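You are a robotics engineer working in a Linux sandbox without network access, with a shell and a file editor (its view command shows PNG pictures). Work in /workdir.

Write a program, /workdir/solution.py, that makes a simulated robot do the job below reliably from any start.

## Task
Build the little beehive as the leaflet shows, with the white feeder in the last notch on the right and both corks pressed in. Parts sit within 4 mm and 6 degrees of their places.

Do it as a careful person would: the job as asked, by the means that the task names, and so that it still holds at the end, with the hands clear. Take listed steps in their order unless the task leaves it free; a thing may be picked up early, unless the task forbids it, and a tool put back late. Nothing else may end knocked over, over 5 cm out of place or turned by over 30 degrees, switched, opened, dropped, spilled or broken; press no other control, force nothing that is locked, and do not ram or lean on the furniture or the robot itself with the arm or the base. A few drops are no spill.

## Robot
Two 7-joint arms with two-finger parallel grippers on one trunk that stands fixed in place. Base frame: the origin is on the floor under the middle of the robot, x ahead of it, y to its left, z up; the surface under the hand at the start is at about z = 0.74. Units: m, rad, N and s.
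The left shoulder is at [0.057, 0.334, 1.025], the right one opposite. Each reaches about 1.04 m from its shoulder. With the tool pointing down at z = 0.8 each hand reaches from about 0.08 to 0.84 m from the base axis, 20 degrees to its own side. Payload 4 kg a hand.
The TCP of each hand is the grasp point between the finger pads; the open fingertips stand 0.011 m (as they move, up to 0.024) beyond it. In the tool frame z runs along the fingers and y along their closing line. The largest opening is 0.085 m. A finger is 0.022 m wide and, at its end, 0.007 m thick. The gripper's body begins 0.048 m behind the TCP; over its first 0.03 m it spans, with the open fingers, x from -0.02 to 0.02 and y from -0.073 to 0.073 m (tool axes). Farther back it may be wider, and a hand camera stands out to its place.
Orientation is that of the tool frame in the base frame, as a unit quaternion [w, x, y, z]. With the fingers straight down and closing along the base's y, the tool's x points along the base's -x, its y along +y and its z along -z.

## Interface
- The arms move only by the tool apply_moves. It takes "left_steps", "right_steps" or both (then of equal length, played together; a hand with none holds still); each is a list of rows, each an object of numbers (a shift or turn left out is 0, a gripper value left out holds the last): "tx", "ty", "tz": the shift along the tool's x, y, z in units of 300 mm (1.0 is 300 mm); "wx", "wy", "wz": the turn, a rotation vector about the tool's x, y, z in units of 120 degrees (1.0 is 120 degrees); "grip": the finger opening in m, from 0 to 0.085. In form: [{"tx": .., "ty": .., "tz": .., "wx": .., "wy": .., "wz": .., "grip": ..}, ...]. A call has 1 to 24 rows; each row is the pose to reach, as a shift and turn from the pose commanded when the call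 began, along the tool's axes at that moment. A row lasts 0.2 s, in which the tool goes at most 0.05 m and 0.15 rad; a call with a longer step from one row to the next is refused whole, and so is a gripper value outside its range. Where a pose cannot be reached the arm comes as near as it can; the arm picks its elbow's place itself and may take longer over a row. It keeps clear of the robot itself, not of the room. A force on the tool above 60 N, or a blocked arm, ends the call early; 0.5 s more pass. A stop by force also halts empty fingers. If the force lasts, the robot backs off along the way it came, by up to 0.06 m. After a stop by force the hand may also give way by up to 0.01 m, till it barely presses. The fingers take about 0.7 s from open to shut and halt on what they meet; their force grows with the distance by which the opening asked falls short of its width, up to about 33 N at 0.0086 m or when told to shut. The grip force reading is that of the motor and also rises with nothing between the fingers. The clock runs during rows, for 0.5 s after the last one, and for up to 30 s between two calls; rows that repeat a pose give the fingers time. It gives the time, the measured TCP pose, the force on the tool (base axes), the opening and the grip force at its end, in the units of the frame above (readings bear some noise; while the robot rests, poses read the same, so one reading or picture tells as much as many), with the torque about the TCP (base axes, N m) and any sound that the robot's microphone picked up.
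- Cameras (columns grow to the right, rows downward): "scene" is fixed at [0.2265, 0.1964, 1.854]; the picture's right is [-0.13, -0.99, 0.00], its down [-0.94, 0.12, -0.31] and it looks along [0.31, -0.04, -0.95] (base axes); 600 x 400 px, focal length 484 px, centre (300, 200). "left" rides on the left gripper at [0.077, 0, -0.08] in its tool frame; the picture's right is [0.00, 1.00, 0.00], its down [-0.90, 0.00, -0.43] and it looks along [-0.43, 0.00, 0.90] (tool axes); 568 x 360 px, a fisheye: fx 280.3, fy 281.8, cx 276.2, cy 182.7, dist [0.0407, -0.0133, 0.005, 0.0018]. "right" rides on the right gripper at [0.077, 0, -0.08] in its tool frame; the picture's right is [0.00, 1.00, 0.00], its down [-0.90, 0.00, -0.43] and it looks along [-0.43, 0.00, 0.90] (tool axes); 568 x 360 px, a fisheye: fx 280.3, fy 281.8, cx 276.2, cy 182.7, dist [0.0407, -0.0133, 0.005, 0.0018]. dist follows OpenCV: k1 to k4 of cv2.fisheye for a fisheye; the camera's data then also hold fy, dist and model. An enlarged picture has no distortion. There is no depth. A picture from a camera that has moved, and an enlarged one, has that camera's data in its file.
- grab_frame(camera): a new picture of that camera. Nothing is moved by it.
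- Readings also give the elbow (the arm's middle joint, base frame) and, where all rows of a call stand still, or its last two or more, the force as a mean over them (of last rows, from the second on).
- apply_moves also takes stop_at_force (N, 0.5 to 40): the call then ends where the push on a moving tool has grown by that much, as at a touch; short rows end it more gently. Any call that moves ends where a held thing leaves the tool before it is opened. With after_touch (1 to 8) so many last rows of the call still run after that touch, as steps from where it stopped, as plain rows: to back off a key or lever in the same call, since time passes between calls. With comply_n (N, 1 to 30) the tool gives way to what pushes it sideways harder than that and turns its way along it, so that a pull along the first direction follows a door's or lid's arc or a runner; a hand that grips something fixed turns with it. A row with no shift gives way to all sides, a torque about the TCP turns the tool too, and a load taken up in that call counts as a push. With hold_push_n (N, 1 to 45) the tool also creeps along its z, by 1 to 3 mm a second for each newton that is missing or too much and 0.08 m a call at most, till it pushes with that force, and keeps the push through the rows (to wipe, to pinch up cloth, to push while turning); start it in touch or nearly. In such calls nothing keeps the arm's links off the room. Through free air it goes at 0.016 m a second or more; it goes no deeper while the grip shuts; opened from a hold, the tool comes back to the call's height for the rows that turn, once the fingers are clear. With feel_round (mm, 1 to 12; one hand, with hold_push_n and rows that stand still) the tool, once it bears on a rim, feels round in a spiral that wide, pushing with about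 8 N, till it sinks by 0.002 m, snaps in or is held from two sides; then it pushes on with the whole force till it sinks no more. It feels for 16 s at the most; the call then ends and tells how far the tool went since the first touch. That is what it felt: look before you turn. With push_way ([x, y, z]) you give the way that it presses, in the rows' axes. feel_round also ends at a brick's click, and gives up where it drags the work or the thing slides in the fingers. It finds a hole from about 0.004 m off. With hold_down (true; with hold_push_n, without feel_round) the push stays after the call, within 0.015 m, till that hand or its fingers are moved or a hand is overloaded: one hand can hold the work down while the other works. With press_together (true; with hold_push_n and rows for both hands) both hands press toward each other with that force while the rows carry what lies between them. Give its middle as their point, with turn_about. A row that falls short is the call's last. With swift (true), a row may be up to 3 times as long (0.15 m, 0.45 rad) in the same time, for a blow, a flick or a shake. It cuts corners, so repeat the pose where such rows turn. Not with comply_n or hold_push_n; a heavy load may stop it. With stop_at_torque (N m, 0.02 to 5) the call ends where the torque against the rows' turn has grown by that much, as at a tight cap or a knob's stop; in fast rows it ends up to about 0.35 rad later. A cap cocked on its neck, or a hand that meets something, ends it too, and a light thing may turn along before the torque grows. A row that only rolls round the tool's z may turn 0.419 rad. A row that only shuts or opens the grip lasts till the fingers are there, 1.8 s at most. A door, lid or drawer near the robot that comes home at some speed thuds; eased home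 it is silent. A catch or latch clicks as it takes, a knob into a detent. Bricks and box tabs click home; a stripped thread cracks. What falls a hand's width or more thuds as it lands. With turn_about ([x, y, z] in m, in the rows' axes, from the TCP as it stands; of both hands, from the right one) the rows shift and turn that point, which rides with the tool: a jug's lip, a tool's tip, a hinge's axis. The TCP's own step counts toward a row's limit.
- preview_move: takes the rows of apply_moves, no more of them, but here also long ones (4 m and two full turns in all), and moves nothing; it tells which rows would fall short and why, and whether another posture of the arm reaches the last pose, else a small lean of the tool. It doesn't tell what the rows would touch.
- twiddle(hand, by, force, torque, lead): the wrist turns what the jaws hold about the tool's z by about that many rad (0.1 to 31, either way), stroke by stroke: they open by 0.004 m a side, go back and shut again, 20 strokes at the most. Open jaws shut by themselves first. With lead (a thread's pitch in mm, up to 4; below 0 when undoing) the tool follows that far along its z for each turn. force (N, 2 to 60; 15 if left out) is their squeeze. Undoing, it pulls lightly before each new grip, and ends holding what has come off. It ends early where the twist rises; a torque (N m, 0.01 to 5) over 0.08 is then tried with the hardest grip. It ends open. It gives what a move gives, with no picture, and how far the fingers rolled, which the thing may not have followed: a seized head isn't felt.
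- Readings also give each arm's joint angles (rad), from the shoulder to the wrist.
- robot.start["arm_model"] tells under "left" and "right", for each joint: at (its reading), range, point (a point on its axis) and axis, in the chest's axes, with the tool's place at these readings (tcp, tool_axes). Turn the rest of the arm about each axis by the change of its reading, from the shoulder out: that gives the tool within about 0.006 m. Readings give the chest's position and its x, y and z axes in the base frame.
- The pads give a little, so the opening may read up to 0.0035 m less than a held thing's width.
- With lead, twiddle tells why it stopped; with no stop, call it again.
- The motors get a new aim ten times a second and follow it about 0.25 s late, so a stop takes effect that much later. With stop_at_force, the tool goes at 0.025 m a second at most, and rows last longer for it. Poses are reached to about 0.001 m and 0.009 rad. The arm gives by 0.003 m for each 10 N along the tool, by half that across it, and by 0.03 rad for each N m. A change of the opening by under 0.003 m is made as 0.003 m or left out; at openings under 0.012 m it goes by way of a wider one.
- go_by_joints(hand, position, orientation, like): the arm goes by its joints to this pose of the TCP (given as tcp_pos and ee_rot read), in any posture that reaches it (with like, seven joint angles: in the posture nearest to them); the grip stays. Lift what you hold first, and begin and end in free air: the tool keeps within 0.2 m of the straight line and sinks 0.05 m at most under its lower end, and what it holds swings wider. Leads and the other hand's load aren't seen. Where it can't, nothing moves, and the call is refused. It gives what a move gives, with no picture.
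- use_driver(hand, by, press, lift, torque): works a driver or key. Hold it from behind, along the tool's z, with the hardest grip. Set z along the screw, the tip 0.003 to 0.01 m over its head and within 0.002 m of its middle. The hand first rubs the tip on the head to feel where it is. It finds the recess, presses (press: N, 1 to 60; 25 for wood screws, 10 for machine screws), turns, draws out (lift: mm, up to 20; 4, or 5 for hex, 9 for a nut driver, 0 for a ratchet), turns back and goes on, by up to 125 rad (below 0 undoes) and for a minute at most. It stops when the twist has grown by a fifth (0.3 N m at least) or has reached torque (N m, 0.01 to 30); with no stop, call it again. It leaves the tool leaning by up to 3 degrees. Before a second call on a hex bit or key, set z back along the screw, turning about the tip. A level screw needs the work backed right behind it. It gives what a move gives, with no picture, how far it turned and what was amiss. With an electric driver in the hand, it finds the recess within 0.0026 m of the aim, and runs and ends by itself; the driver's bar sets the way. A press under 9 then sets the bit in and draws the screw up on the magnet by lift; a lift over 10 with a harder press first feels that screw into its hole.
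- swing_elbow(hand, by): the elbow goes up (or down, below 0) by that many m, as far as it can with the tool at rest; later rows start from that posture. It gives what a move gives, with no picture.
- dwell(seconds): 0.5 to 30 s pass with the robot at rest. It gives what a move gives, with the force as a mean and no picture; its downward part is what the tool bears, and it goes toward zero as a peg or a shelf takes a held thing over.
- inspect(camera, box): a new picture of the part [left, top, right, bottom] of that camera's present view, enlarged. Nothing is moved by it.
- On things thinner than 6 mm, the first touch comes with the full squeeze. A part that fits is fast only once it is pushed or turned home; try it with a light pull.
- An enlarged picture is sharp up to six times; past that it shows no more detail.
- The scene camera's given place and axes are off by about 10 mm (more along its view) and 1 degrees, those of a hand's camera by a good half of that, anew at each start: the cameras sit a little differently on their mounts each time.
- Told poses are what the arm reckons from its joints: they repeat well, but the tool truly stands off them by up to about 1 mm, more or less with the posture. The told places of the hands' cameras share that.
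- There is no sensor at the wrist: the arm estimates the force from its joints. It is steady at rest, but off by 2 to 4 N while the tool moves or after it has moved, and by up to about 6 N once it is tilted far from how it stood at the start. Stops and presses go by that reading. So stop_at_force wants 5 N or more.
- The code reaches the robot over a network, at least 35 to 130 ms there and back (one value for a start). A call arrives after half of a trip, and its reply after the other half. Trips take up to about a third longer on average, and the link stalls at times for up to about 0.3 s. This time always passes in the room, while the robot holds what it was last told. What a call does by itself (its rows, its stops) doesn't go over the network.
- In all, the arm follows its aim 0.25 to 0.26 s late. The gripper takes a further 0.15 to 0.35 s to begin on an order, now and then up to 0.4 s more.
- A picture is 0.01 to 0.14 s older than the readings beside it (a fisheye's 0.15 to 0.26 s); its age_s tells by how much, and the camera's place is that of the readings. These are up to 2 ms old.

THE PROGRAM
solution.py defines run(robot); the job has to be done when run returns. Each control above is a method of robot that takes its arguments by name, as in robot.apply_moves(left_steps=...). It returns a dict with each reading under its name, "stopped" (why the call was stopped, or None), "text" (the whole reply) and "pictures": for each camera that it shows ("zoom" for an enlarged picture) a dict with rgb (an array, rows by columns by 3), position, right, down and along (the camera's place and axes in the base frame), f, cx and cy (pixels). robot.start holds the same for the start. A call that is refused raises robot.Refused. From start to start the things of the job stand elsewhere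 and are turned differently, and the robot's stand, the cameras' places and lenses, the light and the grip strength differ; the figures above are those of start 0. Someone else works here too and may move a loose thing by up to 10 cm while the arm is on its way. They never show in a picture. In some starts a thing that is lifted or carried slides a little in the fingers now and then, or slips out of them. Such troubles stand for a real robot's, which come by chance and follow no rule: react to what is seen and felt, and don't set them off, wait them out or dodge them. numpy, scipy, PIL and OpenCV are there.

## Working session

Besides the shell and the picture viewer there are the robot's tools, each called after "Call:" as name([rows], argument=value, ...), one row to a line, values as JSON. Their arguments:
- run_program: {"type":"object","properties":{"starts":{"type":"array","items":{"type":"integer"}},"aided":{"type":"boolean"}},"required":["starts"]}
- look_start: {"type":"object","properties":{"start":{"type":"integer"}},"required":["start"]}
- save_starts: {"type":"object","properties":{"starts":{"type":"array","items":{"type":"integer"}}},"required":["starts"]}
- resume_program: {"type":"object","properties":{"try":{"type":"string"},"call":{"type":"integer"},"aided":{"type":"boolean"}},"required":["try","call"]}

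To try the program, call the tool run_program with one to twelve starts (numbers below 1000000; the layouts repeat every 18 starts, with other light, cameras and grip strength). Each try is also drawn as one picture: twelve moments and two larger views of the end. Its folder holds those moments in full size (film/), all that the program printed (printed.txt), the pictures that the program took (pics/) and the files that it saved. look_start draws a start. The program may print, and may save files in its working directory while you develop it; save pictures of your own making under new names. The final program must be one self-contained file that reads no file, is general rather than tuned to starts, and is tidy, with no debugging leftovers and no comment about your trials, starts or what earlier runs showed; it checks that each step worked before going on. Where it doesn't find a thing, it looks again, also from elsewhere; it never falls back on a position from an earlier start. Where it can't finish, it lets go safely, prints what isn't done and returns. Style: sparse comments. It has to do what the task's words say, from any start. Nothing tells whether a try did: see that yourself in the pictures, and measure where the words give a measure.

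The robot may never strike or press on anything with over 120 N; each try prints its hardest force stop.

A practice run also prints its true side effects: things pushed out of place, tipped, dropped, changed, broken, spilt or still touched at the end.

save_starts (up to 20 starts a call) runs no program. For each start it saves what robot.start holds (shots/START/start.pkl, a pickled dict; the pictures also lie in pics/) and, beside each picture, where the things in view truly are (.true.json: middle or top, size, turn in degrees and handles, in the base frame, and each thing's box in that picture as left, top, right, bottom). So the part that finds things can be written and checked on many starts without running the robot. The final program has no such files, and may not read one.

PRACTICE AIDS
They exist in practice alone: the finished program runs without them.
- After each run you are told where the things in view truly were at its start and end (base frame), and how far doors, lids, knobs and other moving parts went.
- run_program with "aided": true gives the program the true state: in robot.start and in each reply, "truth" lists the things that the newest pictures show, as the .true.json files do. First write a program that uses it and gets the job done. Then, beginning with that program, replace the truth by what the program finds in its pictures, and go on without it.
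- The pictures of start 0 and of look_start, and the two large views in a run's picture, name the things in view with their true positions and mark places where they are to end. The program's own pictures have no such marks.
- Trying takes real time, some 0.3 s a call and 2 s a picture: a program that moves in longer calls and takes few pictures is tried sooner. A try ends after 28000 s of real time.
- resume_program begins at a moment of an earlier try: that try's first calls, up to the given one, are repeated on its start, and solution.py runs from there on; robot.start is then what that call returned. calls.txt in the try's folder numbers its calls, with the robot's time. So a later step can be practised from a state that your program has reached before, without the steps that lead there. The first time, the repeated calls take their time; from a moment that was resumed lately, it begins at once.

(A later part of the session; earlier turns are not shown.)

```bash
cd /workdir && cat src/f_bench.py src/g_plan.py src/z_dev.py
```

```text
# ---------------------------------------------------------------- the bench

LOOKOUTS = {"left": ((0.2, 0.62), (0.5, 0.62), (0.74, 0.52), (0.76, 0.28), (0.52, 0.4), (0.33, 0.36), (0.22, 0.12),
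                     (0.42, 0.08), (0.62, 0.12)),
            "right": ((0.28, -0.54), (0.56, -0.5), (0.46, -0.3), (0.28, -0.16), (0.66, -0.14))}
TABLE_TOP = Body("table", pose(EZ * TABLE), Shape(block(OTHER, (-300, 1300), 1000, (-100, 0)), pitch=0))
OPEN = 0.085


class Bench:
    """The two arms, and what their cameras have shown of the things on the table."""

    def __init__(self, robot):
        readings = dict(robot.start)
        self.arms = [Arm(robot, readings, name) for name in HANDS]
        self.things, self.hive, self.spots, self.recounted = [], [], [], False
        self.clutter = TABLE_TOP.put(pose(EZ * (TABLE + 0.16)))

    def other(self, arm):
        return self.arms[arm is self.arms[0]]

    def loose(self, kind):
        return [b for b in self.things if b.kind == kind and b not in self.hive]

    def without(self, *bodies):
        return [b for b in self.things if b not in bodies]

    def robot_parts(self, arm):
        other = self.other(arm)
        return [arm.column, other.column, *other.bodies(other.rest)]

    def park(self, arm):
        if np.abs(arm.joints - arm.rest)[:6].max() > 0.45:
            arm.travel(arm.forward(arm.rest)[0], [TABLE_TOP, self.clutter, *self.things])

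    def go(self, arm, T, part=None):
        self.park(self.other(arm))
        load = part and part.put(inv(arm.pose) @ part.T)
        arm.travel(T, [TABLE_TOP, self.clutter, *self.robot_parts(arm), *self.without(part)], load)

    def look(self, arm):
        return arm.look(self.other(arm).bodies(self.other(arm).joints))

    def look_from(self, arm, spots):
        views = []
        for spot in spots:
            eye = np.array([*spot, 1.2])
            R = arm.facing(eye, 0.35)
            T = pose(eye - R @ LENS, R)
            if arm.solve(T) is not None and room(hand_at(T, OPEN), [self.clutter, *self.robot_parts(arm)]) > 0.04:
                self.go(arm, T)
                views.append(self.look(arm))
        return views

    def rolled_views(self, arm, floor):
        R = arm.facing(floor[:3, 3], 0.25)
        q = arm.solve(pose(floor[:3, 3] - 0.25 * R[:, 2], R))
        views = []
        for q[6] in (2.1, 0.7, -0.7, -2.1):
            self.go(arm, arm.forward(q)[0])
            views.append(self.look(arm))
        return views

    def survey(self):
        """Calibrates both cameras on the floor and finds everything on the table."""
        views, floor = [], None
        for arm in self.arms:
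            for shift in ((0, 0), (0.04, -0.06), (-0.03, 0.06)):
                own = self.look_from(arm, np.add(LOOKOUTS[arm.name], shift))
                arm.camera.balance([v.rgb for v in own])
                floor = find_floor(own) if floor is None else floor
                rolled = [] if floor is None else self.rolled_views(arm, floor)
                floor = calibrate(arm.camera, rolled, own, floor) if rolled else None
                keep("camera", arm.name, arm.camera.mount, arm.camera.cast, floor)  # DEV
                if floor is not None:
                    break
            else:
                raise Trouble("the floor was not found")
            views += own + rolled
        search_all(views, self.things)
        self.hive = self.loose("floor")
        if self.missing():
            views = self.recount(views=views)
        self.clutter, self.spots = survey_ground(views, self.things)
        keep("ground", list(zip(self.clutter.shape.lo, self.clutter.shape.hi, self.clutter.shape.colours)), self.spots)  # DEV

    def missing(self):
        return [kind for kind, count in COUNTS.items() if sum(b.kind == kind for b in self.things) < count]

    def forget_absent(self, views):
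        """Drops the loose things that the pictures show not to be where they were."""
        gone = [b for b in self.without(*self.hive) if absent(b, views, self.without(b))]
        note("absent", [b.kind for b in gone]) if gone else None  # DEV
        self.things = self.without(*gone)
        return gone

    def find_hive(self, views):
        if not self.hive:
            return
        whole, rest = joined(self.hive), self.without(*self.hive)
        if absent(whole, views, rest) or len(best_views(whole, views, rest, 3)) == 3:
            found = [whole] if settle(whole, views, rest).quality > SEEN else search("floor", 1, views, rest, whole.shape)
            if found:
                carry(self.hive, found[0].T)

    def measure_hive(self, arm, tool):
        """Measures the hive with an empty hand, for a part that will hide it."""
        self.go(arm, backed(tool, 0.04))
        whole = joined(self.hive)
        if settle(whole, [self.look(arm)], self.without(*self.hive), 0.3).quality < SEEN - 0.1:
            self.recount(whole.middle)
            raise Trouble("the hive is not where it was")
        note("hive", whole.quality, *shown(whole.T, self.hive[0].T))  # DEV
        carry(self.hive, whole.T)

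    def recount(self, near=None, views=()):
        """Looks anew for what has moved or is missing: round a point first, then from all over."""
        rounds = [[(arm, np.add(LOOKOUTS[arm.name], shift)) for arm in self.arms] for shift in ((0.04, 0.07), (-0.04, -0.07))]
        if near is not None:
            ring = near[:2] + np.array([(-0.16, 0), (-0.03, 0.14), (0.1, 0.02), (-0.03, -0.14), (-0.02, 0)])
            rounds.insert(0, [(self.arms[int(near[1] < -0.05)], ring)])
        views, self.recounted = list(views), True
        for arm, spots in itertools.chain(*rounds):
            views += self.look_from(arm, spots)
            self.forget_absent(views)
            self.find_hive(views)
            search_all(views, self.things, self.hive)
            self.hive = self.hive or self.loose("floor")
            note("recount", self.missing())  # DEV
            if not self.missing():
                break
        return views


# ---------------------------------------------------------------- choosing grasps and places

HOVER = 0.09
DEPTHS = {"screen": 4.5, "post": 14, "side": 120, "back": 120, "front": 120, "gate": 33.5, "frame": 100, "feeder": 100,
          "roof": 26, "cork": 10.5}
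SLOTS = {"screen": ("floor", 2, [at(0, 0, 21.5)]),
         "post": ("floor", 1, [at(97 * a, 68 * b, DECK, k * PI / 2) for k, (a, b) in enumerate(CORNERS)]),
         "side": ("floor", 2, [at(x, 0, DECK, PI / 2) for x in (100, -100)]),
         "back": ("floor", 2, [at(0, 71, DECK)]),
         "front": ("floor", 1, [at(0, -71, DECK)]),
         "gate": ("front", 1, [at(0, -6.4, 0)]),
         "frame": ("floor", 2, [at(x, 0, DECK + 99.5) for x in NOTCHES[:-1]]),
         "feeder": ("floor", 2, [at(NOTCHES[-1], 0, DECK + 99.5)]),
         "roof": ("floor", 2, [at(0, 0, 120)]),
         "cork": ("roof", 4, [at(70 * s, 34 * s, 23.5) for s in (1, -1)])}
BERTHS = [*(("strip", "post", at(x, 0, 30) @ pose(R=R), 14) for x in STRIP_SOCKETS for R in spins(4)),
          *(("strip", "gate", at(STRIP_SLOT, 0, 8, a) @ at(0, 1.55), 22) for a in (PI / 2, -PI / 2)),
          *(("rack", "gate", at(x, y, 7, a) @ at(0, 4.6) @ turn(EX * 0.26), 24)
            for x in (45, -45) for y in (-75, -25, 25, 75) for a in (0, PI))]

Hold = namedtuple("Hold", "cost opening joints")
Job = namedtuple("Job", "cost arm grasp part place take leave")


class Grasp:
    def __init__(self, T, width, cost):
        self.T, self.width, self.cost = T, width, cost


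def pinches(point, across, width, depth, tilts, cost=0.0, base=None):
    """Grasps that close across a point, reaching depth beyond it, or down to just short of a base plane through it."""
    found = []
    for tilt, sign in itertools.product(tilts, (1, -1)):
        y, z = sign * across, rot(across * np.radians(tilt)) @ -EZ
        tip = np.array(point) + depth * z
        if base is not None:
            tip += (2 + 10.5 * norm(np.cross(z, base)) - depth * z @ base) * base
        found.append(Grasp(pose(tip * MM - fingertip(width * MM) * z, np.c_[np.cross(y, z), y, z]), width * MM, cost))
    return found


@lru_cache(None)
def grasps(kind):
    steep, aslant = (-30, -15, 0, 15, 30), [s * a for a in (40, 50, 60, 75, 90, 105, 120, 135) for s in (1, -1)]
    if kind == "post":
        found = [g for across, side in ((EX, EY), (EY, EX)) for g in pinches(98 * EZ + 2 * side, across, 30, 14, steep)
                 + pinches(95 * EZ, across, 30, 4, aslant, 0.3) + pinches(55 * EZ, across, 30, 4, aslant, 0.5)]
    elif kind == "gate":
        found = (pinches((0, -3.1, 59), EX, 17.8, 8, range(10, 130, 10), 0, -EY)
                 + pinches((0, -6.5, 59), EX, 17.8, 8, (0, 5), 0.5, -EY))
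        for grasp in found:
            # From behind the gate, the front wall would hide its rails.
            grasp.cost += 2 * (apply(grasp.T, LENS)[1] > -0.02)
        found += (pinches((0, -1.5, 56), EX, 45, 5, range(-130, 50, 10), 0.5)
                  + pinches((0, -1.5, 26), EX, 45, 4.5, (-74,), 1.5)
                  + pinches((0, -8.8, 59), EY, 17.6, 7, (*steep, *aslant), 0.3)
                  + [g for s in (1, -1) for g in pinches((14 * s, -1.5, 37), EY, 3.1, 6, s * np.arange(50, 130, 10), 1)])
    elif kind == "cork":
        found = [g for R in spins(6, PI) for g in pinches(10.5 * EZ, R[0], 30, 7, (*steep, -45, 45), 0, EZ)]
    elif kind in WALLS:
        found = pinches(78 * EZ, EY, 12, 14, steep) + pinches(85 * EZ, EY, 12, 10, steep, 0.5)
        for s in (1, -1):
            found += pinches((-15 * s, 0, 90), EY, 12, 8, (40 * s, 45 * s))
    elif kind in HANGERS:
        found = pinches(0.5 * EZ, EX, 11.8, 9, steep, 0, EZ)
    else:
        height, width = (34.5, 16) if kind == "roof" else (3.6, 11)
        found = pinches(height * EZ, EY, width, 9, steep, 0, EZ)
    part = Body(kind, np.eye(4))
    hands = [hand_at(grasp.T, grasp.width + 8 * MM) for grasp in found]
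    return [grasp for grasp, hand in zip(found, hands) if min(room(hand, [part]), room(part, [hand])) > MM]


class Place:
    """Where a part is set down, in its host's frame, and the offsets (mm) at which it pauses on the way in."""

    def __init__(self, host, local, depth, stops=None):
        self.host, self.local = host, local
        self.stops = np.array(stops or [(0, 0, depth + more) for more in (30, 9, 3)]) * MM

    def aim(self, offset=(0, 0, 0)):
        return self.host.T @ pose(offset) @ self.local

    def rest(self, kind):
        """The part's pose once it is let go: the gate leans over in the rack's wide slots."""
        return self.aim() @ (at(0, 2.3) @ turn(EX * 0.18) if (kind, self.host.kind) == ("gate", "rack") else np.eye(4))


def empty_slots(kind, hive):
    """For each slot of a kind that is still empty, the ways in which a part may sit in it."""
    holder, turns, poses = SLOTS[kind]
    host, slots = next(b for b in hive if b.kind == holder), []
    for T in poses:
        stops = None
        if kind == "gate":
            stops = [(0, -18, 65), (0, -4, 46), (0, 0.6, 37)]
        elif kind in HANGERS:
            inward = -2 * round(T[0, 3] / 0.1)
            stops = [(inward, 0, 125), (inward, 0, 38), (inward / 2, 0, 22), (0, 0, 13)]
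        if all(gap(host.T @ T, b.T)[0] > 0.012 for b in hive if b.kind == kind):
            slots.append([Place(host, T @ pose(R=R), DEPTHS[kind], stops) for R in spins(turns)])
    return slots


def stations(bench, part):
    """Places where a part can be set down to be taken anew."""
    places, others = [], [bench.clutter, *bench.without(part)]
    for holder, kind, T, depth in BERTHS:
        for host in bench.loose(holder) * (kind == part.kind):
            if room(part.put(host.T @ T), bench.without(part, host)) > 0.012:
                places.append(Place(host, T, depth))
    if part.kind in WALLS + HANGERS:
        return places
    rests = resting(part.shape, [R @ stable(part) for R in spins(8)])
    taken = np.full((1, 3), 9.0)
    for spot in sorted(bench.spots, key=lambda p: norm(p[:2] - [0.45, part.middle[1]])):
        if len(taken) < 6 and np.linalg.norm(taken - spot, axis=1).min() > 0.08:
            poses = [shifted(T, spot * [1, 1, 0]) for T in rests] if clearance(spot[None], np.zeros(1), others) > 0.04 else []
            poses = [T for T in poses if room(part.put(T), others) > 0.02]
            places += [Place(TABLE_TOP, inv(TABLE_TOP.T) @ T, 2) for T in poses]
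            taken = np.vstack([taken, spot]) if poses else taken
    return places


def stable(part):
    """The nearest way in which the part can rest on the bare table."""
    R = part.T[:3, :3]
    ups = np.array([rest[2, :3] for rest in usual_rests(part.kind, part.shape)] + [EX, -EX, EY, -EY] * (part.kind == "post"))
    up = R @ ups[np.argmax(ups @ R[2])]
    return rot(unit(np.cross(up, EZ)) * np.arccos(min(up[2], 1))) @ R


def holds(bench, kind, T, rise, things, among=None):
    """How each arm and grasp can reach a part at a pose and lift it."""
    found, rooms = {}, {}
    obstacles, robot_parts = [TABLE_TOP, bench.clutter, *things], lru_cache(None)(bench.robot_parts)
    for arm, grasp in itertools.product(bench.arms, grasps(kind)) if among is None else among:
        tool = T @ grasp.T
        if tool[2, 2] > -0.3:
            continue
        way = [tool, backed(tool, HOVER), shifted(tool, rise * EZ)]
        joints = list(itertools.takewhile(lambda q: q is not None, map(arm.solve, way)))
        if len(joints) < 3 or np.ptp(joints, axis=0).max() > 0.9 or np.abs(joints)[:, 5].min() < 0.25:
            continue
        if grasp not in rooms:
            rooms[grasp] = finger_room(way, grasp.width, obstacles)
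        margin, opening = rooms[grasp]
        if margin > 0.4 * MM and all(room(hand_at(P, OPEN), robot_parts(arm)) > 0.022 for P in way):
            spare = min((joints - arm.limits[:, 0]).min(), (arm.limits[:, 1] - joints).min(), np.min(joints, 0)[3] - 0.24)
            cost = grasp.cost + 2 * (1 + tool[2, 2]) + 0.006 / (margin + MM) + 0.06 / spare
            found[arm, grasp] = Hold(cost, opening, joints[0])
    return found


def finger_room(way, width, obstacles):
    """The hand's least clearance on its way in and out, and the opening that leaves the most."""
    tool, hover, lifted = way
    most = min(room(hand_at(T, width), obstacles, 0.012) for T in (tool, between(tool, lifted, 0.5), lifted))
    best = (0, 0)
    if most > 0 and room(hand_at(hover, OPEN), obstacles) > 0.01:
        for spare in (0.024, 0.016, 0.01, 0.007, 0.004):
            if spare / 2 > best[0] < most:
                hands = [hand_at(backed(tool, far), width + spare) for far in (0, 0.02, 0.05)]
                best = max(best, (min(room(hand, obstacles, min(most, spare / 2)) for hand in hands), width + spare))
    return best


def cheapest(jobs):
    return min(filter(None, jobs), key=lambda job: job.cost, default=None)


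def pair_up(part, takes, place, leaves):
    return [Job(take.cost + leaves[key].cost + 0.05 * norm(take.joints - leaves[key].joints), *key, part, place,
                take.opening, leaves[key].opening) for key, take in takes.items() if key in leaves]


def lift_of(part):
    """How far a part has to rise to come clear of what it stands in."""
    return 0.045 if part.kind in WALLS and part.bottom < TABLE + 0.015 else DEPTHS[part.kind] * MM + 0.02


def reach(bench, kind, place, things, among=None):
    return holds(bench, kind, place.aim(), place.stops[0, 2], things, among)


def plan(bench, parts, slots):
    """The next carry toward filling one of the slots."""
    astray = [part for part in parts if any(gap(part.T, slot[0].aim())[0] < 0.02 for slot in slots)]
    kind, parts = parts[0].kind, astray or parts
    takes = {part: holds(bench, kind, part.T, lift_of(part), bench.without(part)) for part in parts}
    leaves = {place: reach(bench, kind, place, bench.without(*astray)) for slot in slots for place in slot}
    jobs = [[cheapest(job for place in slot for job in pair_up(part, takes[part], place, leaves[place])) for slot in slots]
            for part in parts]
    costs = np.array([[job.cost if job else 99 for job in row] for row in jobs])
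    return (cheapest(jobs[i][j] for i, j in zip(*linear_sum_assignment(costs)))
            or cheapest(detour(bench, part, takes[part], leaves.values(), bench.without(part)) for part in parts))


def detour(bench, part, takes, leaves, later):
    """A carry to a station from which the part can go on; later are the things that will stand around by then."""
    def again(place, among=None):
        return holds(bench, part.kind, place.rest(part.kind), lift_of(part), later, among)
    onward = {}
    places = [p for p in (stations(bench, part) if takes else []) if apart(p.rest(part.kind), part.T, 0.01, 0.3)]
    for key, hold in itertools.chain(*(found.items() for found in leaves)):
        onward[key] = min(hold.cost, onward.get(key, np.inf))
    for _ in range(2):
        remaining = {place: min(hold.cost + onward[key] for key, hold in found.items())
                     for place in places for found in [again(place, onward)] if found}
        best = cheapest(job._replace(cost=job.cost + cost) for place, cost in remaining.items()
                        for job in pair_up(part, takes, place, reach(bench, part.kind, place, bench.without(part), takes)))
        if best:
            return best
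        onward = {}
        for place in sorted(remaining, key=remaining.get)[:10]:
            for key, hold in again(place).items():
                onward[key] = min(hold.cost + remaining[place], onward.get(key, np.inf))
    return None


import pickle as _pk
np.set_printoptions(precision=3, suppress=True, linewidth=220, legacy="1.25")
_LOG = open("log.txt", "w"); _KEEP = open("keep.pkl", "wb"); _N = {"pic": 0, "call": 0, "t": time.time()}
def note(*a): print(*a, file=_LOG, flush=True)
def keep(*a): _pk.dump((_N["pic"] - 1, *a), _KEEP); _KEEP.flush()
def trace(arm, control, arguments, reply):
    _N["call"] += 1
    if control == "inspect":
        _N["pic"] += 1
        keep("view", arm.name, arm.pose, arm.opening, reply.get("truth"))
        note(f"   #{_N['call']} pic {_N['pic'] - 1}")
        return
    odd = [k for k in reply if "reach" in k]
    rows = arguments.get(arm.name + "_steps", [{}])
    what = "jgo" if control == "go_by_joints" else f"grip {rows[0]['grip']:.3f}" if "grip" in rows[0] else "move" + "".join(f" {k[:9]}={v}" for k, v in arguments.items() if "steps" not in k and "way" not in k)
    note(f"   #{_N['call']} {reply['clock']:.0f}s/{time.time() - _N['t']:.0f} {arm.name[0]} {what}", (arm.pose[:3, 3] * 1000).round(1), "F", arm.force, "o", arm.opening,
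         *(["q", arm.joints.round(2)] if what == "jgo" else []), *(["STOP", reply["stopped"][:60]] if reply["stopped"] else []), *odd)
def shown(A, B): return ((A[:3, 3] - B[:3, 3]) * 1000).round(1), np.degrees(rotvec(A @ inv(B))).round(1)
_run = run
def run(robot):
    try: _run(robot)
    except Exception:
        import traceback; note("CRASH", traceback.format_exc()); raise
```

```bash
cd /workdir && cat src/d_find.py src/e_arm.py
```

```text
# ---------------------------------------------------------------- finding the things

COUNTS = {"floor": 1, "roof": 1, "screen": 1, "stand": 1, "feeder": 1, "frame": 5, "front": 1, "rack": 1, "back": 1,
          "side": 2, "strip": 1, "gate": 1, "post": 4, "cork": 2}
WALLS, HANGERS, FIXTURES = ("side", "back", "front"), ("frame", "feeder"), ("stand", "rack", "strip")
HOLDS = [*(("stand", kind, at(x, 0, 96)) for kind in HANGERS for x in range(-100, 101, 40)),
         *(("rack", kind, at(0, y, 6)) for kind in WALLS for y in (-75, -25, 25, 75)),
         *(("strip", "post", at(x, 0, 30)) for x in STRIP_SOCKETS),
         ("strip", "gate", at(STRIP_SLOT - 1.55, 0, 8, PI / 2))]
LEVEL = (0.005, 0.005, 0.001, 0.004, 0.004, 0.05)
FREE = (0.005, 0.005, 0.005, 0.08, 0.08, 0.08)
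CLOSE, SEEN, SURE = 0.4, 0.48, 0.66


def spins(count, span=2 * PI, tilt=(0, 0, 0)):
    return [rot(EZ * span * k / count) @ rot(tilt) for k in range(count)]


def resting(shape, rotations, height=0):
    return [pose(np.r_[-(R @ shape.middle)[:2], TABLE + height * MM - (shape.corners @ R[2]).min()], R) for R in rotations]


def usual_rests(kind, shape):
    rotations = {"post": spins(6, PI / 2) + spins(30, PI, EX * PI / 2), "cork": spins(1), "floor": spins(90),
                 "gate": spins(24, tilt=-EX * PI / 2) + spins(24, tilt=EX * 1.29) + spins(24, tilt=EY * PI / 2),
                 "stand": spins(90)}.get(kind, spins(45, PI))
    return resting(shape, rotations, 6 if kind in WALLS else 16 if kind in HANGERS else 0)


def odd_rests(kind, shape):
    if kind not in ("post", "gate"):
        return []
    leans = [R @ roll for tilt in np.arange(0.17, 1.6, 0.17) for R in spins(int(30 * np.sin(tilt)), tilt=EX * tilt)
             for roll in (spins(2, PI / 2) if kind == "post" else spins(2))]
    return resting(shape, leans) + resting(shape, spins(30, tilt=EX * PI / 2), DECK)


def guesses(kind, known):
    """Poses that follow from a known holder, or from the things in it."""
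    return ([b.T @ T for holder, part, T in HOLDS if part == kind for b in known if b.kind == holder]
            + [levelled(b.T @ inv(T))
               for holder, part, T in HOLDS if holder == kind != "strip" for b in known if b.kind == part])


def look_alikes(body):
    """Poses in which the body has much the same outline."""
    def about(R, *point):
        return at(*point) @ pose(R=R) @ inv(at(*point))
    flip = rot(EX * PI)
    if body.kind == "post":
        turns = [F @ pose(R=R) for F in (np.eye(4), about(flip, 0, 0, 60), about(flip, 0, 0, 53)) for R in spins(4)]
    elif body.kind == "gate":
        turns = [about(F @ R, 0, -1.5, 34) for F in (np.eye(3), flip) for R in spins(2)]
    else:
        turns = [pose(R=R) for R in spins(2 if body.kind in ("floor", "front", "strip", "stand") else 1)]
    return [shifted(body.T @ T, EZ * (body.bottom - body.put(body.T @ T).bottom)) for T in turns]


def belief_in(body, free=False):
    if free:
        return Belief(body, FREE)
    if body.kind in WALLS:
        return Belief(body, (0.005, 0.005, 0.001, 0.08, 0.004, 0.05), body.T[:3, :3], body.T[:3, 3])
    return Belief(body, (0.005, 0.005, 0.001, 0.02, 0.02, 0.08) if body.kind in ("post", "gate") else LEVEL)


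def nearby(body, others, far=0.12):
    return [b for b in others if b is not body and norm(b.middle - body.middle) < b.shape.radius + body.shape.radius + far]


def telltale(body, views, others):
    """How well the pictures bear out the landing board, which tells the floor's front from its back."""
    if body.kind != "floor":
        return 0.0
    points = apply(body.T, SHAPES["floor"].face[SHAPES["floor"].tint == YELLOW])
    votes = np.concatenate([v.tinted(points[None], YELLOW)[0][v.sees(points, [body, *others])] for v in views])
    return (votes - 0.3).sum() / (len(votes) + 10)


def settle(body, views, others, wide=1.0, free=False):
    """Brings a rough pose onto the pictures, and picks the best of its look-alikes."""
    near = nearby(body, others)
    views = best_views(body, views, near, 5)
    shift, swing = wide * max(0.004, 0.06 * body.shape.radius), wide * np.clip(0.006 / body.shape.radius, 0.05, 0.15)
    axes, spread = rot(EZ * yaw_of(body.T)), np.array([shift, shift, 0, 0.07 * (body.kind in WALLS), 0, swing])
    if free:
        axes, spread = body.T[:3, :3], np.array([shift, shift, shift, swing, swing, 0.25])
    elif body.kind == "post" and body.T[2, 2] > 0.9:
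        spread[5] = 0.25
    twist = 0.07 * EX if body.kind in WALLS else 0.5 * EZ if spread[5] == 0.25 else None
    trials = {}
    for start in [body.T] if twist is None else [body.T, body.T @ turn(twist), body.T @ turn(-twist)]:
        if any(trial.quality > SURE + 0.06 for trial in trials):
            break
        rough = body.put(start)
        polish(rough, views, near, spread, axes, first=900)
        poses = look_alikes(rough) if quality(rough, views, near) > 0.2 else []
        for trial in map(body.put, poses):
            if len(poses) > 1:
                polish(trial, views, near, 0.4 * spread, axes, rounds=3)
            fit([belief_in(trial, free)], views, near, (2.5, 1.5, 1.2))
            marks = evidence(trial, views, near)
            trial.quality = marks.sum() / (len(marks) + 8)
            trials[trial] = (marks + 0.4 * telltale(trial, views, near) - 0.4).sum()
    best = max(trials, key=lambda t: (t.quality > CLOSE, trials[t]), default=body.put(body.T))
    body.T, body.quality = best.T, best.quality
    return body


def absent(body, views, others):
    """Whether the pictures show other colours where the body should be."""
    votes = [view.tinted(apply(body.T, body.shape.face[None, rows]), body.shape.tint[rows])[0]
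             for view in views for rows in [view.faces_of(body, others)] if len(rows) > 15]
    return bool(votes) and np.concatenate(votes).mean() < 0.5 and quality(body, views, others) < 0.25


def clashes(body, others):
    points = apply(body.T, thin(body.shape.face - 0.002 * body.shape.normal, 150))
    for other in nearby(body, others, 0):
        local = apply(inv(other.T), points)
        alike = other.kind == body.kind or {other.kind, body.kind} <= {*WALLS} or {other.kind, body.kind} <= {*HANGERS}
        if alike and (np.abs(local - other.shape.middle) < other.shape.half).all(1).mean() > 0.15:
            return True
        if other.shape.inside(local).mean() > 0.15:
            return True
    return body.bottom < TABLE - 0.005


def search(kind, count, views, known, shape=None):
    """Finds up to count more things of a kind among the known ones."""
    shape, trials = shape or SHAPES[kind], []

    def chosen(least):
        found = []
        for trial in sorted(trials, key=lambda t: -t.quality):
            if trial.quality > least and len(found) < count and not clashes(trial, found):
                found.append(trial)
        return found

    def attempt(poses, wide=1.0, free=False):
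        for T in poses:
            trial, others = Body(kind, T, shape), known + chosen(SURE)
            if len(chosen(SURE)) < count and not clashes(trial, others if wide < 1 else chosen(SURE)):
                if not clashes(settle(trial, views, others, wide, free), others):
                    trials.append(trial)
    attempt(guesses(kind, known), 0.6)
    for rests in (usual_rests(kind, shape), odd_rests(kind, shape)):
        if rests and len(chosen(SURE)) < count:
            space = ColourSpace(views, known + chosen(SURE), set(shape.tint.tolist()))
            attempt(space.propose(shape, rests, 2 * (count - len(chosen(SURE))) + 3), free=len(rests) > 200)
    note("search", kind, [round(float(t.quality), 2) for t in trials if t.quality])  # DEV
    return chosen(SEEN)


def align(views, known, built):
    """Evens out the arms' small errors between the pictures."""
    sure = [belief_in(b) for b in known if b.quality > SEEN and b.kind not in ("post", "gate") and b not in built]
    fit(sure, views, known, (3, 2, 1.5, 1.2), {view: (0.0015, 0.003) for view in views})


def search_all(views, known, built=()):
    """Adds what the pictures show of the missing things to the known ones."""
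    def missing(kind):
        return COUNTS[kind] - sum(b.kind == kind for b in known)
    for kind in [*COUNTS, "rack", "stand", *WALLS, *HANGERS]:
        if kind == "stand" and missing(kind) and missing("frame") == 5 and missing("feeder"):
            hung = [Body("frame" if x < 100 else "feeder", at(x, 0, 96)) for x in range(-100, 101, 40)]
            load = [Body(kind, np.eye(4)), *hung]
            for stand in search(kind, 1, views, known, Group(load)):
                carry(load, stand.T)
                known += load
                for body in hung:
                    if settle(body, views, known, 0.3).quality < SEEN:
                        known.remove(body)
        if kind in ("front", "gate"):
            align(views, known, built)
        if missing(kind):
            known += search(kind, missing(kind), views, known)


def survey_ground(views, known):
    """Blocks round whatever else stands on or behind the table, and spots well inside the table's rim."""
    space = ColourSpace(views, known, {TOP, ANY}, 0.008)
    solid = ((space.share[TOP] < 0.1) & (space.share[ANY] > 0.5))[:4].all(0) & (space.inland > 0)
    for body in known:
        local = apply(inv(body.T), space.spots(solid)) - body.shape.middle
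        solid[solid] = (np.abs(local) > body.shape.half + 0.015).any(1)
    patches, count = ndimage.label(ndimage.binary_opening(solid, np.ones((4, 4))))
    boxes = block(OTHER, (space.spots(space.inland > 0)[:, 0].max() / MM + 10, 1400), 1000, (0, 350))
    for k in range(count):
        x, y, _ = space.spots(patches == k + 1).T / MM
        if np.ptp(y) < 250:
            boxes += block(OTHER, (x.min() - 15, x.max() + 15), (y.min() - 15, y.max() + 15), (0, 150))
            continue
        # The wide one is the leaflet, which leans back.
        for row, step in itertools.product(np.arange(y.min(), y.max() + 30, 60), range(5)):
            foot = x[np.abs(y - row) < 40].min()
            boxes += block(OTHER, (foot + 30 * step, 1400), around(row, 30), (0, 55 * (step + 1)))
    lattice = np.zeros(solid.shape, bool)
    lattice[::4, ::4] = True
    return Body("clutter", pose(EZ * TABLE), Shape(boxes, pitch=0)), space.spots(lattice & (space.inland > 0.08))


def floor_in(view, T):
    """The floor's pose in the camera's own frame, if this picture shows it well."""
    body = Body("floor", T)
    if view.sees(apply(T, thin(body.shape.face, 80)), []).mean() < 0.55:
        return None
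    polish(body, [view], [], [0.009, 0.009, 0.004, 0, 0, 0.03], rounds=6, first=900)
    fit([Belief(body, [0.02] * 6)], [view], reaches=(4, 3, 2, 1.5, 1, 1))
    return inv(view.T) @ body.T if quality(body, [view]) > 0.55 else None


def find_floor(views):
    """A rough pose of the floor, from pictures whose cameras are not yet calibrated."""
    for T in ColourSpace(views, [], {WOOD, YELLOW}).propose(SHAPES["floor"], usual_rests("floor", SHAPES["floor"]), 3):
        for view in best_views(Body("floor", T), views, [], 3):
            seen = floor_in(view, T)
            if seen is not None:
                return max(look_alikes(Body("floor", view.T @ seen)), key=lambda P: telltale(Body("floor", P), views, []))
    return None


def calibrate(camera, rolled, others, floor):
    """Learns the camera's mount from pictures of the floor; those in rolled differ only by a roll of the wrist."""
    rolled, others = ([(v.told, T) for v in group for T in [floor_in(v, floor)] if T is not None]
                      for group in (rolled, others))
    if len(rolled) < 2:
        return None

    def unpack(x):
        return (pose(x[:3], rot(x[3:6])), pose([x[6], x[7], TABLE], rot(EZ * x[8])), pose(x[9:12], rot(x[12:])))

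    def misfit(x):
        mount, place, sag = unpack(x)
        errors = [x[:6] / 0.01, x[9:] / np.repeat([0.001, 0.003], 3)]
        for group, seen_at, doubt in ((rolled, place @ sag, (0.0002, 0.0015)), (others, place, (0.0015, 0.004))):
            for told, T in group:
                D = inv(seen_at) @ told @ mount @ T
                errors.append(np.r_[D[:3, 3], rotvec(D)] / np.repeat(doubt, 3))
        return np.concatenate(errors)
    start = np.r_[np.zeros(6), floor[:2, 3], yaw_of(floor), np.zeros(6)]
    result = least_squares(misfit, start, loss="soft_l1", x_scale=0.001)
    camera.mount, place, _ = unpack(result.x)
    note("calibrated", len(rolled), len(others), (result.x * 1000).round(1), result.fun.std().round(2))  # DEV
    return place


# ---------------------------------------------------------------- the arms

ZOOM = [101, 75, 451, 275]
LENS = np.array([0.077, 0, -0.08])
TOUCH = 7.0


class Trouble(Exception):
    """A step did not work as planned."""


class Lost(Trouble):
    """A part is not where it was thought to be."""


class Slipped(Lost):
    """A part has left the fingers."""


def clearance(points, slack, bodies, far=0.06):
    """The least distance from the points, each less its slack, to the bodies."""
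    middle = points.mean(0)
    spread = np.linalg.norm(points - middle, axis=1).max() + slack.max()
    for body in bodies:
        if norm(body.middle - middle) < spread + body.shape.radius + far:
            local = apply(inv(body.T), points)
            near = (np.abs(local - body.shape.middle) < body.shape.half + max(far, 0) + slack[:, None]).all(1)
            if near.any():
                far = min(far, (body.shape.distance(local[near]) - slack[near]).min())
    return far


def room(body, bodies, far=0.06):
    return clearance(apply(body.T, body.shape.skin), body.shape.slack, bodies, far)


def backed(T, far):
    return shifted(T, -far * T[:3, 2])


def between(A, B, share):
    return pose(A[:3, 3] + share * (B[:3, 3] - A[:3, 3]), A[:3, :3] @ rot(share * rotvec(inv(A) @ B)))


def limb(a, b):
    z = unit(b - a)
    x = unit(np.cross(EY + 0.01 * EX, z))
    return Body("arm", pose(a, np.c_[x, np.cross(z, x), z]), Shape(block(OTHER, 52, 52, (-50, norm(b - a) / MM + 50)), pitch=0))


class Arm:
    def __init__(self, robot, readings, name):
        self.robot, self.readings, self.name = robot, readings, name
        self.side, self.camera = 1 if name == "left" else -1, Camera()
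        model = readings["arm_model"][name]
        chest = pose(readings["chest position"], np.array(readings["chest axes"]).T)
        self.limits, self.zero = np.array(model["range"]), np.array(model["at"])
        self.points = apply(chest, np.array(model["point"]))
        self.axes = unit(np.array(model["axis"]) @ chest[:3, :3].T)
        self.tool = chest @ pose(model["tcp"], rot(rotvec(np.array(model["tool_axes"]).T)))
        self.upright, points, axes = self.forward(np.zeros(7))
        self.signs = np.sign(axes.sum(1))
        self.shoulder = np.r_[points[0, :2], points[1, 2]]
        self.offset = self.upright[1, 3] - self.shoulder[1]
        self.lengths = np.diff([points[1, 2], points[3, 2], points[5, 2], self.upright[2, 3]])
        self.column = limb(self.shoulder - 0.3 * EZ, self.shoulder)
        self.commanded = self.pose

    @property
    def pose(self):
        w, *xyz = self.readings[f"{self.name}_ee_rot"]
        return pose(self.readings[f"{self.name}_tcp_pos"], Rotation.from_quat([*xyz, w]).as_matrix())

    @property
    def joints(self):
        return np.array(self.readings[f"{self.name}_joint angles"])

    @property
    def opening(self):
        return self.readings[f"{self.name}_opening"]

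    @property
    def force(self):
        return np.array(self.readings[f"{self.name}_contact_force"])

    def forward(self, q):
        T, points, axes = np.eye(4), [], []
        for point, axis, angle in zip(self.points, self.axes, q - self.zero):
            points.append(apply(T, point))
            axes.append(T[:3, :3] @ axis)
            R = rot(axis * angle)
            T = T @ pose(point - R @ point, R)
        return T @ self.tool, np.array(points), np.array(axes)

    def solve(self, T, joints=7):
        """The joint angles for a tool pose with the elbow up, or None if one of the first so many is out of range."""
        upper, fore, hand = self.lengths
        x, y, z = T[:3, 3] - hand * T[:3, 2] - self.shoulder
        out = np.sqrt(max(x * x + y * y - self.offset ** 2, 0))
        bend = np.arccos(np.clip((out * out + z * z - upper ** 2 - fore ** 2) / (2 * upper * fore), -1, 1))
        if out < 0.1 or not 0.3 < bend < self.limits[3, 1] - 0.06:
            return None
        heading = np.arctan2(y, x) - np.arctan2(self.offset, out)
        lean = np.arctan2(out, z) - np.arctan2(fore * np.sin(bend), upper + fore * np.cos(bend))
        M = rot(-EY * (lean + bend)) @ rot(-EZ * heading) @ T[:3, :3] @ self.upright[:3, :3].T
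        sign = -1 if M[0, 2] < -0.7 * abs(M[1, 2]) else 1
        q = self.signs * [heading, lean, 0, bend, np.arctan2(sign * M[1, 2], sign * M[0, 2]),
                          sign * np.arccos(np.clip(M[2, 2], -1, 1)), np.arctan2(sign * M[2, 1], -sign * M[2, 0])]
        return q if ((q > self.limits[:, 0] + 0.06) & (q < self.limits[:, 1] - 0.06))[:joints].all() else None

    def facing(self, point, tilt):
        """The tool's axes with the fingers down, leaning away from the shoulder toward a point."""
        return rot(EZ * np.arctan2(*(point - self.shoulder)[1::-1])) @ rot(EX * PI) @ rot(EY * tilt)

    def bodies(self, q):
        T, points, _ = self.forward(q)
        return [limb(points[1], points[3]), limb(points[3], points[5]), hand_at(T, 0.085)]

    @property
    def rest(self):
        return np.array([1.25 * self.side * self.signs[0], 0, 0, 1.7, 0, 1.44, np.clip(self.joints[6], -1.6, 1.6)])

    def call(self, control, goal=None, **arguments):
        reply = getattr(self.robot, control)(**arguments)
        self.readings.update(reply)
        trace(self, control, arguments, reply)  # DEV
        if goal is not None:
            # The measured pose scatters round the commanded one, from which the next rows count.
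            reached = not reply["stopped"] and not apart(goal, self.pose, 0.003, 0.03)
            self.commanded = between(goal, self.pose, 0.3 if reached else 1)
        if "left the tool" in (reply.get("stopped") or ""):
            raise Slipped("a part slipped out")
        return reply

    def move(self, *poses, pace=0.045, **options):
        """Goes straight from pose to pose; tells whether nothing stopped it."""
        way = [self.commanded]
        for T in poses:
            start, (far, angle) = way[-1], gap(way[-1], T)
            if far > 0.6:
                raise Trouble("too far for a straight move")
            count = int(max(far / pace, angle / 0.13)) + 1
            way += [between(start, T, (k + 1) / count) for k in range(count)]
        for leg in (way[k:k + 24] for k in range(1, len(way), 24)):
            rows = [dict(zip(("tx", "ty", "tz", "wx", "wy", "wz"), np.r_[D[:3, 3] / 0.3, rotvec(D) * 1.5 / PI].tolist()))
                    for D in inv(self.commanded) @ leg]
            if self.call("apply_moves", leg[-1], **{f"{self.name}_steps": rows}, **options)["stopped"]:
                return False
        return True

    def feel(self, *poses, pace=0.005, force=TOUCH):
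        return self.move(*poses, pace=pace, stop_at_force=force)

    def grip(self, opening):
        self.call("apply_moves", **{f"{self.name}_steps": [{"grip": float(np.clip(opening, 0, 0.085))}]})

    def swing(self, goal):
        start = self.joints
        legs = int(np.max(np.abs(goal - start) / [1.0, 1.2, 1.2, 1.5, 1.3, 1.3, 7])) + 1
        for k in range(legs):
            way = [start + (goal - start) * (k + share) / legs for share in np.linspace(0.1, 1, 10)]
            T = self.forward(way[-1])[0]
            *xyz, w = Rotation.from_matrix(T[:3, :3]).as_quat().tolist()
            try:
                free = not self.call("go_by_joints", T, hand=self.name, position=T[:3, 3].tolist(),
                                     orientation=[w, *xyz], like=way[-1].tolist())["stopped"]
            except self.robot.Refused:
                note("REFUSED", way[-1])  # DEV
                free = self.move(*(self.forward(q)[0] for q in way))
            if not free:
                raise Trouble("the arm was stopped on its way")

    def travel(self, goal, obstacles, load=None):
        """Goes up, over and down to a pose; load is the held body, posed in the tool's frame."""
        carried = [b for b in (hand_at(np.eye(4), self.opening), load) if b]

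        def free(T):
            return min(room(b.put(T @ b.T), obstacles) for b in carried)

        def height(T):
            return max(0.025, min(b.put(T @ b.T).bottom for b in carried) - TABLE - 0.11)

        def exits(T, q, joints):
            inward, least = unit((self.shoulder - T[:3, 3]) * [1, 1, 0]), min(free(T) - 0.004, 0.015)
            found, low = [(0, T, q)], self.solve(T, 0)
            for rise in (0.035, 0.07, 0.11, 0.16, 0.22):
                for pull in (0, 0.03, 0.06, 0.1, 0.15):
                    up = shifted(T, rise * EZ + pull * inward)
                    high = self.solve(up, joints)
                    if high is not None and all(free(between(T, up, s)) > least for s in (0.2, 0.4, 0.7, 1)):
                        step = high[:4] - (q if low is None else low)[:4]
                        near = q + np.r_[step, 0, -(step[1] + step[3]) * np.cos(q[4]), 0]
                        found.append((rise + pull, up, high if joints == 7 else near))
                        break
            return found
        start, end, best = self.pose, self.solve(goal), None
        if end is None:
            raise Trouble("out of reach")
        far, angle = gap(start, goal)
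        if far < 0.15 and angle < 0.5 and np.abs(end - self.joints).max() < 1:
            if all(free(between(start, goal, s)) > 0.015 for s in np.linspace(0.1, 0.9, 7)):
                best = (1, start, None, None)
        routes = [] if best else itertools.product(exits(start, self.joints, 4), exits(goal, end, 7))
        for (_, up, a), (_, _, b) in sorted(routes, key=lambda r: r[0][0] + r[1][0]):
            least = 1
            for q in np.linspace(a, b, int(np.abs((b - a) * [20, 20, 10, 12, 8, 10, 4]).max()) + 2):
                T = self.forward(q)[0]
                least = min(least, height(T), free(T))
                if best and least <= best[0]:
                    break
            else:
                best = (least, up, a, b)
                if least > 0.05:
                    break
        if not best or best[0] < 0.012:
            raise Trouble("no free way for the arm")
        _, up, _, over = best
        if gap(start, up)[0] > MM and not self.move(up):
            raise Trouble("the arm was stopped on its way")
        if over is not None:
            self.swing(over)
        if apart(self.pose, goal, 0.003, 0.02) and not self.move(goal):
            raise Trouble("the arm was stopped on its way")

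    def look(self, blinds=()):
        time.sleep(0.3)
        picture = self.call("inspect", camera=self.name, box=ZOOM)["pictures"]["zoom"]
        return View(picture, self.camera, [hand_at(self.pose, self.opening, False), *blinds])
```

```bash
cd /workdir && ./build.sh dev && cat dev.py ih.py t23.py t24.py ed.py lg.sh ov.py
```

```text
1899 solution.py
import pickle,glob,sys,json,os
os.environ['OMP_NUM_THREADS']=os.environ['OPENBLAS_NUM_THREADS']='1'
VERB=True
def note(*a):
    if VERB: print(*a)
def keep(*a): pass
def trace(*a): pass
for _n in['a_base','b_shapes','b2_kit','c_fit','d_find','e_arm','f_bench','g_plan','h_build']:
    if os.path.exists(f'src/{_n}.py'): exec(compile(open(f'src/{_n}.py').read(),f'src/{_n}.py','exec'))
cv2.setNumThreads(1)
_m=open('meas.py').read(); exec(_m[_m.index('def bundle'):_m.index('def rests')])
np.set_printoptions(precision=2,suppress=True,linewidth=200,legacy='1.25')
def load(run):
    L=pickle.load(open(glob.glob(f'runs/{run}/log.pkl')[0],'rb')); cams={h:Camera() for h in HANDS}
    L=[l for l in L if l['h']!='scene']
    for h in cams:
        if any(l['h']==h for l in L): cams[h].balance([l['pic']['rgb'] for l in L if l['h']==h])
    return L,[View(l['pic'],cams[l['h']],[hand_at(pose(*l['pose']),l['st'][l['h']+'_opening'],False)]) for l in L],cams
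class Run:
    def __init__(s,name):
        s.dir=sorted(glob.glob(f'runs/*{name}'))[-1]; s.K=[]; f=open(s.dir+'/keep.pkl','rb')
        while True:
            try: s.K.append(pickle.load(f))
            except EOFError: break
        s.cams={h:Camera() for h in HANDS}; s.meta=[k for k in s.K if k[1]=='view']
        for k in s.K:
            if k[1]=='camera': s.cams[k[2]].mount,s.cams[k[2]].cast=k[3:5]
        s.files=sorted(glob.glob(s.dir+'/pics/*_zoom.png'),key=lambda f:int(os.path.basename(f).split('_')[0]))
    def view(s,i):
        p=json.load(open(s.files[i][:-3]+'json')); p['rgb']=cv2.imread(s.files[i])[:,:,::-1].copy(); m=s.meta[i]
        v=View(p,s.cams[m[2]],[hand_at(m[3],m[4],False)]); v.tool=m[3]; return v
def dataset(l):
    if l in(1,4,6,12,14,17):
        L,V,cams=load(f'007_start{l}'); M=pickle.load(open('mounts.pkl','rb'))
        for h in cams: cams[h].mount=M[l][h]
        return V
    r=Run(f'011_start{108+l}'); return [r.view(i) for i in range(21)]
def drawb(v,bodies):
    im=v.rgb.copy()
    for b in bodies:
        P=apply(b.T,b.shape.edge)
        for u in v.project(P[v.sees(P,bodies)]): cv2.circle(im,tuple((u*16).round().astype(int)),10,(0,0,255),-1,cv2.LINE_AA,4)
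    return im
def truth(s):
    T={}
    for c in['scene','left','right']:
        for t in json.load(open(f'shots/{s%18}/pics/000_{c}.true.json'))['things']: T[(t['name'],tuple(t['centre']))]=t
    return list(T.values())
NAMES={'hive floor':'floor','floor screen':'screen','corner post':'post','hive side':'side','hive back':'back','hive front':'front','entrance gate':'gate','comb frame':'frame'}
PAL=np.array([[120,60,60],[230,200,150],[0,160,0],[255,220,0],[255,0,0],[255,255,255],[0,0,0],[0,200,255],[255,0,255]],np.uint8)
def topview(bodies,n=0.33,spots=()):
    im=np.full((int(1000*n),int(1400*n),3),255,np.uint8)
    P=lambda p:np.c_[(0.75-p[:,1]),(1.1-p[:,0])]*1000*n
    for p in P(np.array(spots).reshape(-1,3)): im[int(p[1])%im.shape[0],int(p[0])%im.shape[1]]=0
    boxes=[(c[:,2].max(),c,col,b.kind) for b in bodies for c,col in zip(apply(b.T,b.shape.corners),b.shape.colours)]
    for z,c,col,k in sorted(boxes,key=lambda x:x[0]):
        g=int(220-(z-TABLE)*500); rgb={WOOD:(220,180,120),GREEN:(0,140,0),YELLOW:(240,200,0),RED:(255,0,0),WHITE:(170,220,255)}.get(col,(g,g,g))
        if k in('post','cork'): rgb=(130,60,0)
        cv2.fillConvexPoly(im,cv2.convexHull(P(c).round().astype(np.int32)),rgb)
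    return im
def scene(s):
    K,cl,spots=pickle.load(open(f'v/known{s}.pkl','rb'))
    return [Body(k,T) for k,T in K],Body('clutter',pose(EZ*TABLE),Shape(cl,pitch=0)),spots
import types
def bench_at(run,pic=1e9):
    r=Run(run); s=int(r.dir.split('start')[-1]); b=Bench(types.SimpleNamespace(start=pickle.load(open(f'shots/{s%18}/start.pkl','rb'))))
    b.things=[Body(k,T) for k,T in [k for k in r.K if k[1]=='scene' and k[0]<=pic][-1][2]]
    g=[k for k in r.K if k[1]=='ground'][-1]; b.clutter=Body('clutter',pose(EZ*TABLE),Shape(g[2],pitch=0)); b.spots=g[3]
    b.hive=b.loose('floor')
    for kind in SLOTS:
        if any(x.kind==SLOTS[kind][0] for x in b.hive): b.hive+=[p for sl in empty_slots(kind,b.hive) for p in b.loose(kind) if gap(p.T,sl[0].aim())[0]<0.004]
    return r,b
def wrap(a): return (a + np.pi) % (2 * np.pi) - np.pi
def zoom(v,b,size=190,others=()):
    c=v.project(b.middle+b.T[:3,2]*0.0); k=568/size; M=np.array([[k,0,284-k*c[0]],[0,k,284-k*c[1]]]); im=cv2.warpAffine(v.rgb,M,(568,568),flags=cv2.INTER_CUBIC)
    P=apply(b.T,b.shape.edge)
    for u in v.project(P[v.sees(P,[b,*others])]): cv2.circle(im,tuple(((M@np.r_[u,1])*16).round().astype(int)),16,(0,0,255),-1,cv2.LINE_AA,4)
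    return im
# in-hand dataset: list of carries, each a list of sights with truth
exec(open('dev.py').read())
import re
def carries(run):
    r=Run(run); L=open(r.dir+'/log.txt').read().split('\nJOB ')[1:]; S={k[0]:k[2] for k in r.K if k[1]=='scene'}
    for job in L:
        kind=job.split()[0]; pics=[int(x) for x in re.findall(r'pic (\d+)\n(?:SLID.*\n)?(?:   host.*\n)?   held',job)]
        if not pics or kind not in NAMES.values(): continue
        head=job.split('\n')[0]; to=re.search(r' to (\w+)',head)[1]; width=float(re.search(r'(?:left|right) \S+ (\S+)',head)[1])
        m=re.search(r'held \S+ \[(.*?)\] \[(.*?)\]',job); d0=np.array(m[1].split(),float)*MM; w0=np.radians(np.array(m[2].split(),float))
        out=[]; taken=None
        for p in pics:
            tool=r.meta[p][3]; B=[Body(k,T) for k,T in S[p]]; part=min([b for b in B if b.kind==kind],key=lambda b:b.shape.distance(apply(inv(b.T),apply(tool,.015*EZ))[None])[0])
            if taken is None: taken=inv(tool)@pose(part.T[:3,3]-d0,rot(-w0)@part.T[:3,:3])
            tr=r.meta[p][5]; t=min([t for t in tr if NAMES.get(t['name'])==kind],key=lambda t:norm(part.middle-t['centre']))
            fl=[b for b in B if b.kind=='floor'][0]; bias=(fl.middle-[t for t in tr if t['name']=='hive floor'][0]['centre'])*[1,1,0]
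            out.append(dict(p=p,tool=tool,part=part,others=[b for b in B if b is not part],c=np.array(t['centre'])+bias,tilt=t['tilt']))
        yield r,kind,to,width,taken,out
def err(part,s):
    tilt=np.degrees(np.arccos(min(1,abs(part.T[2,2])))); return np.r_[(part.middle-s['c'])*1000,tilt-min(s['tilt'],180-s['tilt'])]
if __name__=='__main__' and sys.argv[0]=='ih.py':
  for run in sys.argv[1:]:
    for r,kind,to,width,taken,S in carries(run):
        E=np.array([err(s['part'],s) for s in S]); E0=np.array([err(s['part'].put(s['tool']@taken),s) for s in S]); w=np.abs(E).max(1).argmax()
        if to in('floor','front') and (np.abs(E).max()>2.5 or np.abs(E0).max()>2.5) or kind=='gate': print(run[2:],kind,to,S[0]['p'],'blind',E0[0].round(0),'fit first',E[0].round(0),'worst',S[w]['p'],E[w].round(0))
exec(open('ih.py').read())
rows=[]
for run in sys.argv[2:]:
    for r,kind,to,width,taken,S in carries(run):
        for s in (S if kind=='gate' else [S[0],S[len(S)//2],S[-1]]):
            v=r.view(s['p']); tool=s['tool']; part=s['part']; O=nearby(part,s['others']); pads=apply(tool,(fingertip(width)-.008)*EZ); C=[]
            def done(tag):
                fit([Belief(part,IN_HAND,tool[:3,:3],pads)],[v],O,(2,1.5,1,.7,.7)); m=evidence(part,[v],O)
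                D=inv(tool)@part.T@inv(taken); P=apply(inv(tool),pads)
                C.append((tag,m.sum(),len(m),err(part,s),apply(D,P)-P,rotvec(D)[1],part.T))
            part.T=tool@taken; done(0)
            down=unit(tool[:3,:3]@(-tool[2,:3]*[1,0,1]))
            for d in(3,6,9,12,15,18,22):
                part.T=shifted(tool@taken,d*MM*down); done(1)
            for k in(1,2,3):
                part.T=tool@taken; polish(part,[v],O,SLIDES[k-1],tool[:3,:3],pads,4+k,800*k); done(2)
            rows.append((run,kind,to,s['p'],C))
pickle.dump(rows,open(sys.argv[1],'wb'))
import pickle,numpy as np
np.set_printoptions(precision=1,suppress=True)
R=pickle.load(open('/tmp/ih1.pkl','rb'))+pickle.load(open('/tmp/ih2.pkl','rb'))
def bad(c): return max(np.abs(c[3][:3]).max(),abs(c[3][3]))
def test(name,score,show=False):
    E=[]
    for run,kind,to,p,C in R:
        c=max(C,key=lambda c:score(c,C)); E.append(bad(c))
        if show and bad(c)>3.2:
            o=min(C,key=bad); f=lambda c:f'[{c[0]} q{c[1]/(c[2]+8):.2f} n{c[2]} e{bad(c):.0f}]'; print('  ',run,kind,to,p,'h0',f(C[0]),'pick',f(c),c[4]*1000,round(np.degrees(c[5])),'best',f(o))
    E=np.array(E); print(name,len(E),'>2.5:',(E>2.5).sum(),'>3.2:',(E>3.2).sum(),'>5:',(E>5).sum())
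for pen in(.04,.08,.12): test(f'mean {pen}',lambda c,C:c[1]/(c[2]+8)-pen*c[0]**.5)
for base in(.2,.3,.4):
  for pen in(.03,.06,.1): test(f'total {base} {pen}',lambda c,C:(c[1]-base*c[2])/(C[0][2]+8)-pen*c[0]**.5,(base,pen)==(.3,.06))
def sub(f,a,b,n=1):
    p=f'/workdir/src/{f}.py'; s=open(p).read()
    assert s.count(a)>=1,(f,a[:60])
    assert n==0 or s.count(a)==n,(f,s.count(a),a[:60])
    open(p,'w').write(s.replace(a,b))
def cut(f,a,z,b):
    "replace from a up to (not including) z"
    p=f'/workdir/src/{f}.py'; s=open(p).read(); assert s.count(a)==1,(f,s.count(a),a)
    i=s.index(a); j=s.index(z,i+1) if z else len(s)
    open(p,'w').write(s[:i]+b+s[j:])
#!/bin/bash
# lg.sh RUN : compact job list
for d in runs/*$1*; do echo "== $d"; grep -E '^(JOB|SITS|TROUBLE|RETRY|FOUND|absent|recount|DRAG|SLID|CRASH|REFUSED|pressed)' $d/log.txt | awk '/^JOB/{printf "\n%s", $2; for(i=3;i<=NF;i++) if($i=="to") printf ">%s", $(i+1); next} /^SITS/{printf " ok(%s,%s)", $3,$4; next} {printf " | %s", $0}' | tr '\n' ';' | sed 's/>floor//g'; echo; done
# ov.py RUN pic ids... : overlays
exec(open('dev.py').read())
r=Run(sys.argv[1]); ims=[]
for a in sys.argv[2:]:
    i=int(a.rstrip('r')); v=r.view(i); sc=[k for k in r.K if k[1]=='scene' and k[0]<=i] or [k for k in r.K if k[1]=='scene'][:1]
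    im=v.rgb.copy() if a[-1]=='r' else drawb(v,[Body(k,T) for k,T in sc[-1][2]]); cv2.putText(im,a,(5,25),0,0.8,(255,255,0),2); ims.append(im)
sheet(ims)
```

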